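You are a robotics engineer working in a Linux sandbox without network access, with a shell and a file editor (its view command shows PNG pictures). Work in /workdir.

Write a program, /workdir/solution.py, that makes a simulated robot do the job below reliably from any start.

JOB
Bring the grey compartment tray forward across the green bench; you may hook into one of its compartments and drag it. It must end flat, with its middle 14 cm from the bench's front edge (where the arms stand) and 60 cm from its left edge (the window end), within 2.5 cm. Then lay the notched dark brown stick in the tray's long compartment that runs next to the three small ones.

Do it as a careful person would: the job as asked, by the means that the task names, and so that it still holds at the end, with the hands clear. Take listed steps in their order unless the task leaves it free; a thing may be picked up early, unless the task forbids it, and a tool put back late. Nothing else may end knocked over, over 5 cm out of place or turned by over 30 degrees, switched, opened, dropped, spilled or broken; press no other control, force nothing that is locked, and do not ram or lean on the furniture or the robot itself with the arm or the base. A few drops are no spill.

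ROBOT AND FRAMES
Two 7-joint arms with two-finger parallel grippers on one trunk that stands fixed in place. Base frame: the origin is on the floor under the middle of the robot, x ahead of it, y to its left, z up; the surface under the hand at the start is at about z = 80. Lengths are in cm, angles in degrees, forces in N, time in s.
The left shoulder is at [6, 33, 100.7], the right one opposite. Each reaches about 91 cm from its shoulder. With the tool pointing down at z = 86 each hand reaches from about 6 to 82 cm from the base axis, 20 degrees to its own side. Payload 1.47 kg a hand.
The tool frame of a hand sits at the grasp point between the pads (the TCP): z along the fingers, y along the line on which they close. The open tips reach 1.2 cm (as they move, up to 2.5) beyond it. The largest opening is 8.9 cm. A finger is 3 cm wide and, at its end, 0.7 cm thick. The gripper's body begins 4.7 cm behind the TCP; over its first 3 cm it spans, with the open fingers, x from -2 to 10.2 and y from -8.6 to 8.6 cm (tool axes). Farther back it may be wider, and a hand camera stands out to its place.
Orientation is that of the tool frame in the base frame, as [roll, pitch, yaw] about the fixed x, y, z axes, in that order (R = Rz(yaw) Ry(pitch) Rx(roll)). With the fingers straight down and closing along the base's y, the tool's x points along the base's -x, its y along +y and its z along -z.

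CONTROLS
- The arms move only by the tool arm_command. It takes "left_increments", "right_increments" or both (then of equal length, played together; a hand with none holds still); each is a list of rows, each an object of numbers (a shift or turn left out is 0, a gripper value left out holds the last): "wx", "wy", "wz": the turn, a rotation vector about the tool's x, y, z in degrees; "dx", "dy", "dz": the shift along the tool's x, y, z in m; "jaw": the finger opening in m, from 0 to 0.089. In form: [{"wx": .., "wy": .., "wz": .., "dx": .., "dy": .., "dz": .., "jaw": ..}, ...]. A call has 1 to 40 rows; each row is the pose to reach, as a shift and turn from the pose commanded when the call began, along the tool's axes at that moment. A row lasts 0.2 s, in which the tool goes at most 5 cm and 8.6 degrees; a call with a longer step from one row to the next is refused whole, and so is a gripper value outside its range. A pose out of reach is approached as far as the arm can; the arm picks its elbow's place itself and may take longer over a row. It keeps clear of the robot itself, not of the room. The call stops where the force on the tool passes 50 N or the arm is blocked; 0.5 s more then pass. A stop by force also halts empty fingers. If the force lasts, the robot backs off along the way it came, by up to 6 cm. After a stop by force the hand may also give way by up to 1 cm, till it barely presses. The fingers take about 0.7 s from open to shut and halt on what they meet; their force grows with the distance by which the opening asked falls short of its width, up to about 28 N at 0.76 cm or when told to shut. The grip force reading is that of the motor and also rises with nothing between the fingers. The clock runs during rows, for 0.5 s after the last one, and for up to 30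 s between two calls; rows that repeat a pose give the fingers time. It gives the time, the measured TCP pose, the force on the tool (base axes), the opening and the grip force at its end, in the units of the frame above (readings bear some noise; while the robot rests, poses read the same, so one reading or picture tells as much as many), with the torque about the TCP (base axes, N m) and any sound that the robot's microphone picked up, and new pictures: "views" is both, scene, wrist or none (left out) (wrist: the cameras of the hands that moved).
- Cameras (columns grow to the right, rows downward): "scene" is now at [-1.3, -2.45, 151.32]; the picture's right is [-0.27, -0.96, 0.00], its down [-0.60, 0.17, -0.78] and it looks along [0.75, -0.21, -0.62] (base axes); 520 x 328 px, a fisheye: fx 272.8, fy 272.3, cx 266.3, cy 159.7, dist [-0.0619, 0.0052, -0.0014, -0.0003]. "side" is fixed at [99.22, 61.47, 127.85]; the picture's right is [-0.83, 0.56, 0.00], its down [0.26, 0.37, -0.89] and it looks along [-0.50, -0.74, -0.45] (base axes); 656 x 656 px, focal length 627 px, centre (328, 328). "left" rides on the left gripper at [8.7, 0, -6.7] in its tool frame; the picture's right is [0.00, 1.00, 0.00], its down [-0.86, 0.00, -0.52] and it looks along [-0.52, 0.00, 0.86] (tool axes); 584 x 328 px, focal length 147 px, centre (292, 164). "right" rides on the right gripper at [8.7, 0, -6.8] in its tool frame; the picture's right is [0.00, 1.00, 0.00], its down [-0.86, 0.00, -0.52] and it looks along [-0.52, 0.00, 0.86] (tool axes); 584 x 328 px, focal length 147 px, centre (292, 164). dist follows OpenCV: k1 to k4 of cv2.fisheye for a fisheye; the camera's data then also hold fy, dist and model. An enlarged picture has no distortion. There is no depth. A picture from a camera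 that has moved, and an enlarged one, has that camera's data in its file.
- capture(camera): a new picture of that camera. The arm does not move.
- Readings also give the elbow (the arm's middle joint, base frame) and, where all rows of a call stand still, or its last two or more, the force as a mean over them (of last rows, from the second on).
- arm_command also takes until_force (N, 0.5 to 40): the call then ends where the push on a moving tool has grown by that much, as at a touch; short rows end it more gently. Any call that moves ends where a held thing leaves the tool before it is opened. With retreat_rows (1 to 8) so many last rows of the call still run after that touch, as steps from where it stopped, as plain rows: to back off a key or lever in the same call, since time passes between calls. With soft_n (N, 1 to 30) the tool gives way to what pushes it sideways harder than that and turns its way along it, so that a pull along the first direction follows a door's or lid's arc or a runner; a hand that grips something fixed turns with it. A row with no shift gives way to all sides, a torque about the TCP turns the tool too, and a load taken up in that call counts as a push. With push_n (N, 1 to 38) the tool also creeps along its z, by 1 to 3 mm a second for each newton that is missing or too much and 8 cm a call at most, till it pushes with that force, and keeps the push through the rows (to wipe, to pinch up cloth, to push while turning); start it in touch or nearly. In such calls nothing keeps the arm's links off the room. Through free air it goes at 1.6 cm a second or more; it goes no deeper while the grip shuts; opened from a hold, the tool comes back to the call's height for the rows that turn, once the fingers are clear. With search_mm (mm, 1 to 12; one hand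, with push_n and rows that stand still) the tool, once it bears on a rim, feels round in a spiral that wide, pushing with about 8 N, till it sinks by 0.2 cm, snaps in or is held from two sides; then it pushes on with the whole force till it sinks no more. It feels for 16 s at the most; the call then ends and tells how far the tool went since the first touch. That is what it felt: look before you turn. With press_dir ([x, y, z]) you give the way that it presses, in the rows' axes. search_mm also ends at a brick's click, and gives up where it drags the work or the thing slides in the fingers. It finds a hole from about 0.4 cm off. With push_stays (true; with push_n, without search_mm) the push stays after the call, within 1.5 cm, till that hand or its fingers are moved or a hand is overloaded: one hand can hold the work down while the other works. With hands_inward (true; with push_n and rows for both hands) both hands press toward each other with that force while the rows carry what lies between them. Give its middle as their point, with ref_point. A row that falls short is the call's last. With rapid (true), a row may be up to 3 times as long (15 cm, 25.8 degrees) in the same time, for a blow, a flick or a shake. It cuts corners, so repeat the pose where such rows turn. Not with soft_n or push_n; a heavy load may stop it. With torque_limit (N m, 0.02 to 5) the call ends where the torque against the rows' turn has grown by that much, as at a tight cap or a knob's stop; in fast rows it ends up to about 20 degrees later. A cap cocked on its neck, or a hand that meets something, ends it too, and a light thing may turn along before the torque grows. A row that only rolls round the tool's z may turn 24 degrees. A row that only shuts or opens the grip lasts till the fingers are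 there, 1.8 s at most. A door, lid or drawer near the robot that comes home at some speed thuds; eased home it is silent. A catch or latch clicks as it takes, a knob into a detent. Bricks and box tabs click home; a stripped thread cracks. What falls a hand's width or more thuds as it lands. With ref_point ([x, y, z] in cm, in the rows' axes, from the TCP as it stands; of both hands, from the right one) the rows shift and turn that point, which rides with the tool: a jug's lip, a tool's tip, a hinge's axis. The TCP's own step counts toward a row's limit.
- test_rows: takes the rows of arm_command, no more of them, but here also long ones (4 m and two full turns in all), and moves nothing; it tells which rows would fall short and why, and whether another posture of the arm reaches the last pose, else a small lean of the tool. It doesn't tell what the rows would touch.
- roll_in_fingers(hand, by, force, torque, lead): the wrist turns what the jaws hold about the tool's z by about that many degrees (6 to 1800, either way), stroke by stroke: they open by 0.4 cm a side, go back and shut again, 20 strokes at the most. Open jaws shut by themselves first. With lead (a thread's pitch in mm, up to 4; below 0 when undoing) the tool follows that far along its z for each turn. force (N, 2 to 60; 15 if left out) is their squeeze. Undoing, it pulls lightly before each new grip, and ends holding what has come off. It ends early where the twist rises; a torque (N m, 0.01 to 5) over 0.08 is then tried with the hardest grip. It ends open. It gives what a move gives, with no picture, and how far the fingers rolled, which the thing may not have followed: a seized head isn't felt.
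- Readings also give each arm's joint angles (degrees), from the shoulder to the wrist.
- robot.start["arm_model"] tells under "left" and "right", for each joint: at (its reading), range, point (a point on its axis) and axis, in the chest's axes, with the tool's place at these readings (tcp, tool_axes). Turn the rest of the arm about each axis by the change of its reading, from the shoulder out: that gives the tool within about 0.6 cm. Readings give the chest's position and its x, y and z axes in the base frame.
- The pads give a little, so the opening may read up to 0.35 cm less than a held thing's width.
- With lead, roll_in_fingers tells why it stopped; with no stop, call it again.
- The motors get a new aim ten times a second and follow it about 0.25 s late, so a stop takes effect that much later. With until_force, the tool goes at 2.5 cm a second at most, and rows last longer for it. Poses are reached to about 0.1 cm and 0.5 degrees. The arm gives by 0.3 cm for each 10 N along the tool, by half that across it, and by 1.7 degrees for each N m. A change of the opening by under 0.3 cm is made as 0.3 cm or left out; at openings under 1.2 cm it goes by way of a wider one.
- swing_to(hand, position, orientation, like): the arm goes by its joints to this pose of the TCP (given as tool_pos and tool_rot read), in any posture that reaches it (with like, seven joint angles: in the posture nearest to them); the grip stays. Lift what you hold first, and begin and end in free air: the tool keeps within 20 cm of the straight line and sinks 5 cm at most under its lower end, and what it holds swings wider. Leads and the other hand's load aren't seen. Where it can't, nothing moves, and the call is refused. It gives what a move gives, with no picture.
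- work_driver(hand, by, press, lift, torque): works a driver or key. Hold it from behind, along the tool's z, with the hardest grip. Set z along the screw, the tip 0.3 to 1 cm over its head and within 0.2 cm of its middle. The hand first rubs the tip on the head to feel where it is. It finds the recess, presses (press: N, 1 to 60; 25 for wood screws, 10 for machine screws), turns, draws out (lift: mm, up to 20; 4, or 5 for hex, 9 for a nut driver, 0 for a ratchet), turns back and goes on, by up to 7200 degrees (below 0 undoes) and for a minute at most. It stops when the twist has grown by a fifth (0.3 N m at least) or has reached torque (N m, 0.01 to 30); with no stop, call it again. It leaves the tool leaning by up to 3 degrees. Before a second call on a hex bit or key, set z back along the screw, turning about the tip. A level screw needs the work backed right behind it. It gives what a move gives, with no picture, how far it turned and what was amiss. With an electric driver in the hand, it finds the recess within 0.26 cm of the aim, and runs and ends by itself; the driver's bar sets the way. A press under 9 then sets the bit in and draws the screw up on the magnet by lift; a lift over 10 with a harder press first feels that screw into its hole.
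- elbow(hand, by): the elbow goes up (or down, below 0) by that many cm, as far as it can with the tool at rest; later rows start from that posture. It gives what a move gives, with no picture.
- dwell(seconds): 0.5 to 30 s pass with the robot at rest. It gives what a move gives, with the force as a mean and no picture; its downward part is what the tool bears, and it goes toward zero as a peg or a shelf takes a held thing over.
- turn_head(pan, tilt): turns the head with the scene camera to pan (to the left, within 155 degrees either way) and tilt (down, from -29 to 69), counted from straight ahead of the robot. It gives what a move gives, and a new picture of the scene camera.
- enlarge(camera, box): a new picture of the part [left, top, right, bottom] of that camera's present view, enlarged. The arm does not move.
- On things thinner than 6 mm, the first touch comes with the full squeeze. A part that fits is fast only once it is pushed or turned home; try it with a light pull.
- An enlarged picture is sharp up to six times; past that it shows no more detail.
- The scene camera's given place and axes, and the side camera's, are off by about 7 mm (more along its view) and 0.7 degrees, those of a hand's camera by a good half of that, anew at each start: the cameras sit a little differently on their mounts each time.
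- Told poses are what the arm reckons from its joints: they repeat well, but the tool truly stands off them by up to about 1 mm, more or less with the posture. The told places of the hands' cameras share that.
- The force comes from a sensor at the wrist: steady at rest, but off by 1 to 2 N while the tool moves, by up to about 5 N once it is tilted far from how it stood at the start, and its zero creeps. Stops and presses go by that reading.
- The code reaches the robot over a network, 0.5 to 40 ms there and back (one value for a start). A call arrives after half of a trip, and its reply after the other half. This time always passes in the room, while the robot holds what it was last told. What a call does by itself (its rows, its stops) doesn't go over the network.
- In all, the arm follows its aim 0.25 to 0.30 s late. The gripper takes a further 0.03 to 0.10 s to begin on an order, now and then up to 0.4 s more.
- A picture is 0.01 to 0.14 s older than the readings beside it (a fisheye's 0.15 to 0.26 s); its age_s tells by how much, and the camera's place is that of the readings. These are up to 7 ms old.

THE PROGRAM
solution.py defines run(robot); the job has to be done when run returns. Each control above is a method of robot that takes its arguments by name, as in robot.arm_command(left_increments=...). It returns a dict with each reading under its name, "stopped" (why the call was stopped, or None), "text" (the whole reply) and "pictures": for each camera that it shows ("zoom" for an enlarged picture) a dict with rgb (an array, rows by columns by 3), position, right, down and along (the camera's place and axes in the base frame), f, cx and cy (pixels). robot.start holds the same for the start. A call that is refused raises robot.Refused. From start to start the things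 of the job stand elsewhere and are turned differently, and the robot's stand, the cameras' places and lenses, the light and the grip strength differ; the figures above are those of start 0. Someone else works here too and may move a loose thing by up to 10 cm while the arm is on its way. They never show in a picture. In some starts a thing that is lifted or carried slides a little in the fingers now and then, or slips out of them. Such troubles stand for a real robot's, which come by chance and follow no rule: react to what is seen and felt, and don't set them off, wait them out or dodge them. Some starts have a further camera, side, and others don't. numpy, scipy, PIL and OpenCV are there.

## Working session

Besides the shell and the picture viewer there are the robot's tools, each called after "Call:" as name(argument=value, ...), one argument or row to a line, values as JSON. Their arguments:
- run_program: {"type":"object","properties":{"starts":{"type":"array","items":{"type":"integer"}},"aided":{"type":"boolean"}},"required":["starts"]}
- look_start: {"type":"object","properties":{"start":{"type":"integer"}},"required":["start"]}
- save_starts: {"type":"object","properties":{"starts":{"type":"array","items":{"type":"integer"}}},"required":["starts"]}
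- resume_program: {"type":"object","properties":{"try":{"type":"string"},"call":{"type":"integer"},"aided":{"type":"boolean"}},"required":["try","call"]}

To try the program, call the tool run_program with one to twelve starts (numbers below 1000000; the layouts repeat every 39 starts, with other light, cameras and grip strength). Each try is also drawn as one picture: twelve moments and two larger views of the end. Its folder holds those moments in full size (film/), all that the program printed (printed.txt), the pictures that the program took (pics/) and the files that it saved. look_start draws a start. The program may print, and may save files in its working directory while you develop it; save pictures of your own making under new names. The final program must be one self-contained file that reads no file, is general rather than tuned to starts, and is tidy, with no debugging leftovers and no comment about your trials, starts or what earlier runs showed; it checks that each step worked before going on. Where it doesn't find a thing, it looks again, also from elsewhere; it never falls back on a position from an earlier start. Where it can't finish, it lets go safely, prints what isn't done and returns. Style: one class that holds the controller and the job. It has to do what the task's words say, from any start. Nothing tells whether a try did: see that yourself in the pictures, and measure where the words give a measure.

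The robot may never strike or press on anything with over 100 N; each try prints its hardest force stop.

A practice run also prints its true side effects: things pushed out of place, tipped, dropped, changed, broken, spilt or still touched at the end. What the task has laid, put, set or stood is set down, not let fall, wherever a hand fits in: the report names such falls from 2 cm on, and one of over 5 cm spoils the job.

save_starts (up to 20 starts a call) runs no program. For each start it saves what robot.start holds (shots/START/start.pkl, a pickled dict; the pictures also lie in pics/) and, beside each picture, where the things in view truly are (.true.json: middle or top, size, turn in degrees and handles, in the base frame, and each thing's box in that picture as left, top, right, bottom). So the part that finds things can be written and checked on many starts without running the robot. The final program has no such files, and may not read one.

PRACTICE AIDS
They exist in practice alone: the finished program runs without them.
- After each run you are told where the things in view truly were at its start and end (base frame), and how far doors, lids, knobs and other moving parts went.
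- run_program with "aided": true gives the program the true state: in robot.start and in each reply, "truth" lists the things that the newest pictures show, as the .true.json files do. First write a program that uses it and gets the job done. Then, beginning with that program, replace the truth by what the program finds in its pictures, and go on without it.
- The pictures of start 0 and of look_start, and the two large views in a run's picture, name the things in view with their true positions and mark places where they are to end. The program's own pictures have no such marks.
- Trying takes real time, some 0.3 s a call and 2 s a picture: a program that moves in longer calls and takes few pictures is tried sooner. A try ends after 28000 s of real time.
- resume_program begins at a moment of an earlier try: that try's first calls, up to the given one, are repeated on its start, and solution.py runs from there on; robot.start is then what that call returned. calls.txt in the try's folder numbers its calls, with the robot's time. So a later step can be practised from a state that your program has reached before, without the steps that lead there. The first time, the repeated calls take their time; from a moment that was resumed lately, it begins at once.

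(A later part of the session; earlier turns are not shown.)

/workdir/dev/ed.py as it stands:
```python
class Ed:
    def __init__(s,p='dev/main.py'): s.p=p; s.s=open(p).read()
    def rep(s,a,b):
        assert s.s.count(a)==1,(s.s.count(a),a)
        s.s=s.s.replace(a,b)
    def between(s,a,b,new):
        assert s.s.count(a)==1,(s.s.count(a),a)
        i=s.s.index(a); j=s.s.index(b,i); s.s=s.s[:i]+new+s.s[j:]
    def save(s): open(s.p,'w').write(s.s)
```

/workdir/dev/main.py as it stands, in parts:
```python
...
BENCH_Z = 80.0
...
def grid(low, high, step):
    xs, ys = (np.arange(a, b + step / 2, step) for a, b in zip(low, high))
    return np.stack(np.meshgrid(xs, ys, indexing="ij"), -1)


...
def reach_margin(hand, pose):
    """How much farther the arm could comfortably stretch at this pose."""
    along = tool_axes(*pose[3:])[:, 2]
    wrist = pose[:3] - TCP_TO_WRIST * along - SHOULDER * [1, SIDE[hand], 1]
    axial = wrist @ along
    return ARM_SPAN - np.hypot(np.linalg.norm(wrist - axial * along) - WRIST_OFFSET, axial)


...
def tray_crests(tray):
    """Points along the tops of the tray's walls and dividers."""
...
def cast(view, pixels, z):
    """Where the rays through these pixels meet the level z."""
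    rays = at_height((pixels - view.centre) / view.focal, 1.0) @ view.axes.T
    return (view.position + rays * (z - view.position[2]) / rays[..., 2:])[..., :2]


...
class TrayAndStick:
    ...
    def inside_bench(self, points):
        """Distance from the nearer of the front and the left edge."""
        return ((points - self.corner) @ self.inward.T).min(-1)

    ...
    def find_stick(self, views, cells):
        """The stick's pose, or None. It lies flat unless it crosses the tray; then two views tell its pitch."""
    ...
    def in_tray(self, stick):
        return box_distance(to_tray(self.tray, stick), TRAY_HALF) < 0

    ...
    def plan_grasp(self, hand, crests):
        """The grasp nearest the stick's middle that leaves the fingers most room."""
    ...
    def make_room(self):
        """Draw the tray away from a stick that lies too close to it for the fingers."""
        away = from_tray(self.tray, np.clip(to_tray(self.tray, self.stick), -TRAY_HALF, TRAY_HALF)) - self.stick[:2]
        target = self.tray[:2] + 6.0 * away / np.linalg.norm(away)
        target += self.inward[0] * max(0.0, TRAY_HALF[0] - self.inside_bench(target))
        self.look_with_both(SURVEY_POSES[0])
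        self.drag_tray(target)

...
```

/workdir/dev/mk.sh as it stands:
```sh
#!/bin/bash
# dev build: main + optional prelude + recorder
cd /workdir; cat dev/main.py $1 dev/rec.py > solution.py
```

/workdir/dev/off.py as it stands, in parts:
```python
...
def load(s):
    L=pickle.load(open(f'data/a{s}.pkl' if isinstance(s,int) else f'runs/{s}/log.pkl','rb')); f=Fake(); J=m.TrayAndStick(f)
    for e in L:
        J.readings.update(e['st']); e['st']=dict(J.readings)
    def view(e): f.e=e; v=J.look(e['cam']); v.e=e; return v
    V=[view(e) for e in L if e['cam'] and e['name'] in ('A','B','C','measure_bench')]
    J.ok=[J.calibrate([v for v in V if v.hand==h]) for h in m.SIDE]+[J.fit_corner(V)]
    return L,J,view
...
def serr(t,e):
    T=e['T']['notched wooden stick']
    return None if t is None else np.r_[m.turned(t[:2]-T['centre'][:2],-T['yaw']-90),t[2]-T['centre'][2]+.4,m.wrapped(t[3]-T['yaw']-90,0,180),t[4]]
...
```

```bash
cd /workdir; python3 dev/trace.py 012_start55 46 190 | grep -v "PIC survey left\|PIC make_room" | cut -c1-150 | awk '{ $2=""; print }' | grep -v "set_jaw\|move<survey"
```

```text
47  PIC survey right tray=[46. 19.8 0.3] true[46. 20. 81.8],0,0
50  PIC survey right tray=[45.9 19.9 0.2] true[46. 20. 81.8],0,0 stick=[ 32.7 16.8 80.5 -87.3 0. ] true[34. 16.7 80.9],90,0
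51  mv move<approach<inspect_stick<pick_stick l[ 32.6 18.8 93. -87.3 0.1] g8.9 r[ 46.1 -45. 104.1 -0. 0.2] g8.9
52  PIC inspect_stick<pick_stick left stick=[ 32.9 15.9 80.5 -89.8 0. ] true[34. 16.7 80.9],90,0
53  mv move<approach<inspect_stick<pick_stick l[ 32.4 24.8 93. -87.4 20.1] g8.9 r[ 46. -44.9 104.1 0. -0.2] g8.9
54  PIC inspect_stick<pick_stick left tray=[45.9 19.9 0.3] true[46. 20. 81.8],0,0 stick=[ 32.9 16.5 80.5 -89.9 0. ] true[34. 16.7 80.9],90,0
55  mv move<pick_stick l[ 32. 16.6 87.7 -89.8 -0.1] g4.5
56  mv feel_to<pick_stick l[ 32. 16.5 83.2 -89.8 -0. ] g4.5 STOP stopped in row 17 (left hand): the force
57  mv move<pick_stick l[ 32. 16.5 90.2 -89.8 -0. ] g4.5
59  mv move<approach<inspect_stick<pick_stick l[ 32.9 18.6 93. -89.8 -0. ] g8.9 r[ 46. -45. 104. 0. -0.2] g8.9
60  PIC inspect_stick<pick_stick left stick=[ 32.9 15.9 80.5 -89.7 0. ] true[34. 16.7 80.9],90,0
61  mv move<approach<inspect_stick<pick_stick l[ 32.8 24.5 92.9 -89.9 20.2] g8.9 r[ 46. -45. 104. -0. 0.2] g8.9
62  PIC inspect_stick<pick_stick left tray=[45.9 19.9 0.3] true[46. 20. 81.8],0,0 stick=[ 32.9 16.1 80.5 -90. 0. ] true[34. 16.7 80.9],90,0
63  mv move<pick_stick l[ 32. 16.1 87.7 -90.1 -0.2] g4.5
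64  mv feel_to<pick_stick l[ 32. 16.2 83.2 -90.1 0.2] g4.5 STOP stopped in row 17 (left hand): the force
65  mv move<pick_stick l[ 31.9 16.1 90.2 -90.1 0.2] g4.5
67  mv move<approach<inspect_stick<pick_stick l[ 32.9 18.1 93. -89.9 -0.1] g8.9 r[ 46. -44.9 104. -0. 0.2] g8.9
68  PIC inspect_stick<pick_stick left stick=[ 32.8 16. 80.5 -89.5 0. ] true[34. 16.7 80.9],90,0
69  mv move<approach<inspect_stick<pick_stick l[ 32.9 24.1 92.9 -90.1 19.9] g8.9 r[ 46. -45. 104. 0. -0.3] g8.9
70  PIC inspect_stick<pick_stick left tray=[45.9 19.9 0.3] true[46. 20. 81.8],0,0 stick=[ 32.8 16. 80.5 -89.9 0. ] true[34. 16.7 80.9],90,0
71  mv move<pick_stick l[ 32.4 16. 87.7 -90. -0.1] g3.6
72  mv feel_to<pick_stick l[ 32.4 16.1 83.2 -89.9 -0. ] g3.6 STOP stopped in row 17 (left hand): the force
73  mv move<pick_stick l[ 32.4 16.1 90.3 -89.9 0.3] g3.6
75  mv move<approach<inspect_stick<pick_stick l[ 32.9 18.1 93. -89.9 0.1] g8.9 r[ 46. -45. 104. 0. -0.3] g8.9
76  PIC inspect_stick<pick_stick left stick=[ 34. 16.7 80.5 -89.4 0. ] true[34. 16.7 80.9],90,0
77  mv move<approach<inspect_stick<pick_stick l[ 32.8 24.1 93. -89.9 19.9] g8.9 r[ 46. -44.9 104. -0. 0.2] g8.9
78  PIC inspect_stick<pick_stick left tray=[45.9 19.9 0.3] true[46. 20. 81.8],0,0 stick=[ 34. 16.7 80.5 -89.1 0. ] true[34. 16.7 80.9],90,0
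79  mv move<make_room<pick_stick l[ 56. 17. 110. -0.1 24.1] g8.9 r[ 56. -17.1 110.1 0.2 24. ] g8.9
82  mv move<approach<take_divider<drag_tray<make_room<p l[40.3 24. 91. 0.4 19.8] g8.9 r[ 45.8 -45. 104. -0.3 0.1] g8.9
84  PIC take_divider<drag_tray<make_room<pick_stick left tray=[46. 19.9 0.3] true[46. 20. 81.8],0,0
85  mv move<take_divider<drag_tray<make_room<pick_stick l[40.5 24. 87.4 0.3 20. ] g3.5
86  mv feel_to<take_divider<drag_tray<make_room<pick_st l[40.5 24. 83.9 0.4 20.2] g3.5
88  PIC take_divider<drag_tray<make_room<pick_stick left tray=[46. 19.9 0.2] true[46. 20. 81.8],0,0
89  mv move<drag_tray<make_room<pick_stick l[46.4 24. 84. 0.3 20.1] g0.5
90  PIC drag_tray<make_room<pick_stick left tray=[52. 20. 0.4] true[52. 20.1 81.8],0,0
92  mv move<rise<drag_tray<make_room<pick_stick l[46.4 24. 92.1 0.3 20.1] g2.0
95  PIC survey right tray=[51.9 19.9 0.6] true[52. 20.1 81.8],0,0
98  PIC survey right tray=[51.8 20. 0.5] true[52. 20.1 81.8],0,0
101  PIC survey right tray=[51.9 20. 0.8] true[52. 20.1 81.8],0,0
104  PIC survey right tray=[51.9 20.1 0.4] true[52. 20.1 81.8],0,0 stick=[ 32.8 15.1 80.5 -89. 0. ] true[34. 16.7 80.9],90,0
105  mv move<approach<inspect_stick<pick_stick l[ 32.7 17. 93.1 -88.8 0. ] g8.9 r[ 46. -45. 104. -0.2 -0.3] g8.9
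106  PIC inspect_stick<pick_stick left stick=[ 32.9 16.1 80.5 -89.9 0. ] true[34. 16.7 80.9],90,0
107  mv move<pick_stick l[ 32.9 16.1 85.6 -89.9 -0.1] g4.5
108  mv feel_to<pick_stick l[ 32.9 16.1 82.7 -89.9 -0.1] g4.5
109  PIC stick_between_fingers<pick_stick left
110  mv move<pick_stick l[ 32.9 16.1 89.7 -89.9 -0. ] g4.5
112  mv move<approach<inspect_stick<pick_stick l[ 32.9 18.1 93. -90. 0.1] g8.8 r[ 46.1 -45. 104. -0.2 -0.2] g8.9
113  PIC inspect_stick<pick_stick left stick=[ 32.8 15.9 80.5 -89.6 0. ] true[34. 16.7 80.9],90,0
114  mv move<pick_stick l[ 32.8 15.9 85.7 -89.6 -0.2] g4.5
115  mv feel_to<pick_stick l[ 32.8 15.9 82.6 -89.5 -0.2] g4.5
116  PIC stick_between_fingers<pick_stick left
117  mv move<pick_stick l[ 32.8 16. 89.7 -89.5 -0. ] g4.5
119  mv move<approach<inspect_stick<pick_stick l[ 32.8 18. 93. -89.4 0. ] g8.9 r[ 45.9 -45. 104. 0.3 0.4] g8.9
120  PIC inspect_stick<pick_stick left stick=[ 34. 16.7 80.5 -89.6 0. ] true[34. 16.7 80.9],90,0
121  mv move<pick_stick l[ 34. 16.7 85.7 -90. 0.4] g4.5
122  mv feel_to<pick_stick l[ 34. 16.7 82.7 -89.5 -0.1] g4.5
123  PIC stick_between_fingers<pick_stick left
125  mv move<lift_stick<pick_stick l[ 34. 16.7 87.2 -89.5 -0.1] g2.0
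126  mv move<lay_aside l[ 40. -3.2 87.1 -89.5 -0.1] g2.0
127  mv feel_to<set_down<lay_aside l[ 40.1 -3. 82.7 -89.5 -0.1] g2.0 STOP stopped in row 17 (left hand): the force
129  mv move<set_down<lay_aside l[ 40. -3.1 89.2 -89.5 -0.1] g2.4
132  PIC survey right tray=[51.9 19.9 0.5] true[52. 20.1 81.8],0,0
135  PIC survey right tray=[51.8 20. 0.4] true[52. 20.1 81.8],0,0 stick=[ 40. -3. 80.5 -88.5 0. ] true[40.1 -3.1 80.9],91,0
136  mv move<approach<take_divider<drag_tray l[46.3 24.1 90.9 0.4 19.9] g8.9 r[ 46.1 -45. 104. -0.1 -0.3] g8.9
138  PIC take_divider<drag_tray left tray=[51.9 20. 0.4] true[52. 20.1 81.8],0,0
139  mv move<take_divider<drag_tray l[46.4 24.1 87.5 0.4 20.1] g3.5
140  mv feel_to<take_divider<drag_tray l[46.4 24.1 83.9 0.4 20.2] g3.5
142  PIC take_divider<drag_tray left tray=[52. 20. 0.4] true[52. 20.1 81.8],0,0
143  mv move<drag_tray l[43.4 24. 84. 0.4 20. ] g0.5
144  PIC drag_tray left tray=[49. 20. 0.6] true[49. 20.1 81.8],1,0
145  mv move<drag_tray l[40.5 23.9 84. 0.4 20. ] g0.5
146  PIC drag_tray left tray=[46. 19.9 0.7] true[46.1 20. 81.8],1,0
148  mv move<rise<drag_tray l[40.5 23.9 92. 0.4 20. ] g2.0
151  PIC survey right tray=[46. 19.8 0.6] true[46.1 20. 81.8],1,0
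154  PIC survey right tray=[46. 19.9 0.6] true[46.1 20. 81.8],1,0 stick=[ 40.1 -2.9 80.5 -88.4 0. ] true[40.1 -3.1 80.9],91,0
155  mv move<approach<inspect_stick<pick_stick l[ 40. -1. 92.9 -88.4 0.2] g8.9 r[ 46. -45.1 103.8 0.2 0. ] g8.9
156  PIC inspect_stick<pick_stick left stick=[ 40.1 -3. 80.5 -89. 0. ] true[40.1 -3.1 80.9],91,0
157  mv move<pick_stick l[ 40.1 -2.9 85.7 -88.9 -0.5] g4.5
158  mv feel_to<pick_stick l[ 40.1 -2.9 82.8 -88.9 0.2] g4.5
159  PIC stick_between_fingers<pick_stick left
161  mv move<lift_stick<pick_stick l[ 40.1 -2.9 87.3 -88.9 0.2] g2.0
162  mv move<lay_in_tray l[ 47.5 1.7 87.2 -89.5 0.2] g0.0 STOP stopped in row 5 (left hand): the held t
164  mv move<rise<let_go l[ 47.6 1.7 91.2 -89.5 0.2] g2.0
167  PIC survey right tray=[46. 19.8 0.5] true[46.1 20. 81.8],1,0
170  PIC survey right tray=[46. 19.9 0.5] true[46.1 20. 81.8],1,0 stick=[ 45.4 0.3 80.5 -90.1 0. ] true[45.4 0. 80.9],90,0
171  mv move<approach<inspect_stick<pick_stick l[ 45.5 2.2 93. -89.9 0.2] g8.9 r[ 46. -45. 103.9 -0.2 -0.2] g8.9
172  PIC inspect_stick<pick_stick left stick=[ 45.4 0.2 80.5 -89.1 0. ] true[45.4 0. 80.9],90,0
173  mv move<pick_stick l[ 45.3 0.3 85.7 -89.4 -0. ] g4.5
174  mv feel_to<pick_stick l[ 45.4 0.2 82.8 -88.9 -0.3] g4.5
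175  PIC stick_between_fingers<pick_stick left
177  mv move<lift_stick<pick_stick l[ 45.4 0.2 87.2 -88.9 -0.1] g2.0
178  mv move<lay_in_tray l[ 47.6 1.7 87.2 -89.5 -0.3] g2.0
179  mv move<lay_in_tray l[ 47.4 17. 87.2 -89.6 0.1] g2.0
180  PIC lay_in_tray left tray=[46. 20. 0.5] true[46.1 20. 81.8],1,0
181  mv move<lay_in_tray l[ 47.4 17. 87.2 -89.1 0.1] g2.0
182  mv feel_to<set_down<lay_in_tray l[ 47.4 17. 83.1 -89.6 -0.1] g2.0 STOP stopped in row 16 (left hand): the force
184  mv move<set_down<lay_in_tray l[ 47.3 17. 89.2 -89.6 0.1] g2.4
187  PIC survey right tray=[45.9 19.8 0.4] true[46. 20. 81.8],0,0 stick=[ 47.3 16.9 80.9 -85.6 0. ] true[47.3 16.8 81.3],90,0
188  mv end
```

```bash
cd /workdir; python3 - <<'E'
import sys; sys.path.insert(0,'dev')
import numpy as np, main as m
np.set_printoptions(precision=1,suppress=True,linewidth=200)
P=lambda x,y,z=m.CARRY_Z: np.array([x,y,z,0,0.])
for h in m.SIDE: print(h,m.reach_margin(h,P(66.9,-5.6)),m.reach_margin(h,P(66.8,-5.4,85.7)),m.reach_margin(h,P(52.4,15)),m.reach_margin(h,P(52.4,20)),m.reach_margin(h,P(62.3,11.1)))
for goal in((52.4,20),(52.4,10),(42.4,20),(42.4,10)):
  print(goal)
  for x in (75,70,65,60,55,50,45):
    old=''.join(max(m.SIDE,key=lambda h:m.reach_margin(h,P(x,y))+.3*m.reach_margin(h,P(*goal)))[0] for y in range(15,-36,-3))
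    new=''.join(max(m.SIDE,key=lambda h:min(m.reach_margin(h,P(x,y)),m.reach_margin(h,P(*goal))+4))[0] for y in range(15,-36,-3))
    print(x,old,new,np.array([max(m.reach_margin(h,P(x,y)) for h in m.SIDE) for y in range(15,-36,-6)]))
E
```

```text
left -2.9676412692678014 -2.5384651276578154 18.868930952945142 20.39629643923221 8.515960066926368
right 2.269494291434249 2.538954476601276 2.2886979349393144 -1.3314502946233588 -2.389605218939934
(52.4, 20)
75 llllllllrrrrrrrrr llllllrrrrrrrrrrr [-2.2 -3.9 -6.1 -6.1 -3.9 -2.2 -0.9 -0.2  0.1]
70 llllllllrrrrrrrrr llllllrrrrrrrrrrr [ 2.6  0.7 -1.6 -1.6  0.7  2.6  3.9  4.7  5. ]
65 llllllllrrrrrrrrr llllllrrrrrrrrrrr [7.3 5.3 2.8 2.8 5.3 7.3 8.7 9.6 9.9]
60 llllllllrrrrrrrrr lllllllrrrrrrrrrr [11.9  9.8  7.2  7.2  9.8 11.9 13.5 14.4 14.8]
55 lllllllrrrrrrrrrr lllllllllrrrrrrrr [16.5 14.2 11.4 11.4 14.2 16.5 18.2 19.3 19.6]
50 lllllllrrrrrrrrrr lllllllllllrrrrrr [21.  18.5 15.5 15.5 18.5 21.  22.9 24.  24.4]
45 lllllllrrrrrrrrrr llllllllllllrrrrr [25.4 22.7 19.4 19.4 22.7 25.4 27.5 28.7 29.2]
(52.4, 10)
75 lllllllrrrrrrrrrr llllllrrrrrrrrrrr [-2.2 -3.9 -6.1 -6.1 -3.9 -2.2 -0.9 -0.2  0.1]
70 lllllllrrrrrrrrrr llllllrrrrrrrrrrr [ 2.6  0.7 -1.6 -1.6  0.7  2.6  3.9  4.7  5. ]
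65 lllllllrrrrrrrrrr llllllrrrrrrrrrrr [7.3 5.3 2.8 2.8 5.3 7.3 8.7 9.6 9.9]
60 lllllllrrrrrrrrrr llllllrrrrrrrrrrr [11.9  9.8  7.2  7.2  9.8 11.9 13.5 14.4 14.8]
55 lllllllrrrrrrrrrr llllllrrrrrrrrrrr [16.5 14.2 11.4 11.4 14.2 16.5 18.2 19.3 19.6]
50 llllllrrrrrrrrrrr llllllllrrrrrrrrr [21.  18.5 15.5 15.5 18.5 21.  22.9 24.  24.4]
45 llllllrrrrrrrrrrr lllllllllrrrrrrrr [25.4 22.7 19.4 19.4 22.7 25.4 27.5 28.7 29.2]
(42.4, 20)
75 llllllllrrrrrrrrr llllllrrrrrrrrrrr [-2.2 -3.9 -6.1 -6.1 -3.9 -2.2 -0.9 -0.2  0.1]
70 llllllllrrrrrrrrr llllllrrrrrrrrrrr [ 2.6  0.7 -1.6 -1.6  0.7  2.6  3.9  4.7  5. ]
65 llllllllrrrrrrrrr llllllrrrrrrrrrrr [7.3 5.3 2.8 2.8 5.3 7.3 8.7 9.6 9.9]
60 llllllllrrrrrrrrr llllllrrrrrrrrrrr [11.9  9.8  7.2  7.2  9.8 11.9 13.5 14.4 14.8]
55 llllllllrrrrrrrrr llllllrrrrrrrrrrr [16.5 14.2 11.4 11.4 14.2 16.5 18.2 19.3 19.6]
50 llllllllrrrrrrrrr llllllllrrrrrrrrr [21.  18.5 15.5 15.5 18.5 21.  22.9 24.  24.4]
45 lllllllrrrrrrrrrr llllllllllrrrrrrr [25.4 22.7 19.4 19.4 22.7 25.4 27.5 28.7 29.2]
(42.4, 10)
75 lllllllrrrrrrrrrr llllllrrrrrrrrrrr [-2.2 -3.9 -6.1 -6.1 -3.9 -2.2 -0.9 -0.2  0.1]
70 lllllllrrrrrrrrrr llllllrrrrrrrrrrr [ 2.6  0.7 -1.6 -1.6  0.7  2.6  3.9  4.7  5. ]
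65 lllllllrrrrrrrrrr llllllrrrrrrrrrrr [7.3 5.3 2.8 2.8 5.3 7.3 8.7 9.6 9.9]
60 lllllllrrrrrrrrrr llllllrrrrrrrrrrr [11.9  9.8  7.2  7.2  9.8 11.9 13.5 14.4 14.8]
55 lllllllrrrrrrrrrr llllllrrrrrrrrrrr [16.5 14.2 11.4 11.4 14.2 16.5 18.2 19.3 19.6]
50 lllllllrrrrrrrrrr llllllrrrrrrrrrrr [21.  18.5 15.5 15.5 18.5 21.  22.9 24.  24.4]
45 lllllllrrrrrrrrrr llllllrrrrrrrrrrr [25.4 22.7 19.4 19.4 22.7 25.4 27.5 28.7 29.2]
```

```bash
cd /workdir; python3 - <<'E'
import sys; sys.path.insert(0,'dev')
from ed import Ed
e=Ed()
e.rep("key=lambda hand: reach_margin(hand, places[0]) + 0.3 * reach_margin(hand, places[1]))","key=lambda hand: min(reach_margin(hand, places[0]), reach_margin(hand, places[1]) + 4))")
e.rep("""        blob = cv2.morphologyEx(blob.astype(np.uint8), cv2.MORPH_CLOSE, np.ones((3, 3)))
""","""        blob[blob] = self.inside_bench(cast(view, np.argwhere(blob)[:, ::-1] + 0.5, BENCH_Z)) > 0.3
        blob = cv2.morphologyEx(blob.astype(np.uint8), cv2.MORPH_CLOSE, np.ones((3, 3)))
""")
e.rep("""                self.make_room()
                return False
""","""                self.make_room()
                return False
            if grasp.room < -0.15 and self.in_tray(self.stick):
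                raise RuntimeError("the stick lies where the fingers don't fit")
""")
e.save()
E
cat > dev/t5.py <<'E'
"""re-evaluate inspect_stick views: python3 dev/t5.py RUN..."""
import sys; sys.path[:0]=['dev','.']
from off import *
for run in sys.argv[1:]:
    L,J,view=load(run); out=[]
    for i,e in enumerate(L):
        if e['cam'] and e['name'].startswith('inspect_stick') and e['J']['stick'] is not None and len(out)<14:
            J.tray=e['J']['tray']; c=e['J']['stick'][:2]
            s=J.find_stick([view(e)],m.grid(c-17,c+17,.25)); out.append((i,serr(s,e)))
    print(run,J.ok); [print('  ',*o) for o in out]
E
python3 dev/t5.py 012_start55 012_start50 | cut -c1-100; python3 - <<'E'
import sys; sys.path[:0]=['/workdir/dev','/workdir']
import os; os.chdir('/workdir')
from off import *
L,J,view=load('012_start50')
for i in (55,63,71,200):
    while not 'move<pick_stick' in L[i]['name']: i+=1
    J.tray=L[i]['J']['tray']; J.stick=L[i]['J']['stick']; J.clutter=L[i]['J']['clutter']
    g=J.plan_grasp('left',m.tray_crests(J.tray)); print(i,g.room,g.opening)
E
```

```text
012_start55 [np.True_, np.True_, True]
   32 [ 0.02  0.14 -0.   -1.08  0.  ]
   52 [ 0.02  0.07 -0.    0.66  0.  ]
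   54 [ 0.04 -0.   -0.    0.51  0.  ]
   60 [ 0.02  0.05 -0.    0.98  0.  ]
   62 [ 0.02  0.01 -0.    1.02  0.  ]
   68 [ 0.02  0.07 -0.    0.93  0.  ]
   70 [ 0.01  0.03 -0.    0.56  0.  ]
   76 [ 0.02  0.01 -0.    0.56  0.  ]
   78 [ 0.03  0.03 -0.    1.03  0.  ]
   106 [ 0.11  0.04 -0.    0.63  0.  ]
   113 [ 0.    0.07 -0.    0.69  0.  ]
   120 [ 0.04  0.02 -0.    0.4   0.  ]
   156 [ 0.13  0.04 -0.   -0.03  0.  ]
   172 [ 0.2   0.04 -0.    0.87  0.  ]
012_start50 [np.True_, np.True_, True]
   32 [ 0.24 -0.09 -0.   -0.36  0.  ]
   49 [-0.   -0.01  0.    0.84  0.  ]
   51 [0.04 0.02 0.   0.58 0.  ]
   57 [ 0.01 -0.01  0.    0.22  0.  ]
   59 [0.03 0.01 0.   1.26 0.  ]
   65 [0.03 0.01 0.   0.45 0.  ]
   67 [ 0.06 -0.01  0.    0.29  0.  ]
   73 [0.03 0.   0.   0.44 0.  ]
   75 [0.04 0.02 0.   0.32 0.  ]
   81 [0.04 0.01 0.   0.67 0.  ]
   83 [ 0.1  -0.01  0.   -0.22  0.  ]
   92 [ 0.03 -0.03  0.    0.46  0.  ]
   94 [0.04 0.   0.   0.53 0.  ]
   100 [0.02 0.01 0.   0.7  0.  ]
60 -0.38364009403281596 2.8
68 -0.3733677455436073 2.8
76 -0.3578521743993659 2.8
205 -0.3540987163225111 2.8
```

```bash
cd /workdir; python3 - <<'E'
import sys; sys.path.insert(0,'dev')
from ed import Ed
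e=Ed()
e.s=e.s.replace("except (RuntimeError, self.robot.Refused)","except self.troubles")
e.rep("""        self.readings = dict(robot.start)
""","""        self.troubles = (RuntimeError, ValueError, robot.Refused)
        self.readings = dict(robot.start)
""")
e.save()
E
dev/mk.sh; grep -n "troubles" dev/main.py
```

```text
203:        self.troubles = (RuntimeError, ValueError, robot.Refused)
918:            except self.troubles:
951:            except self.troubles as trouble:
955:                except self.troubles as further:
```

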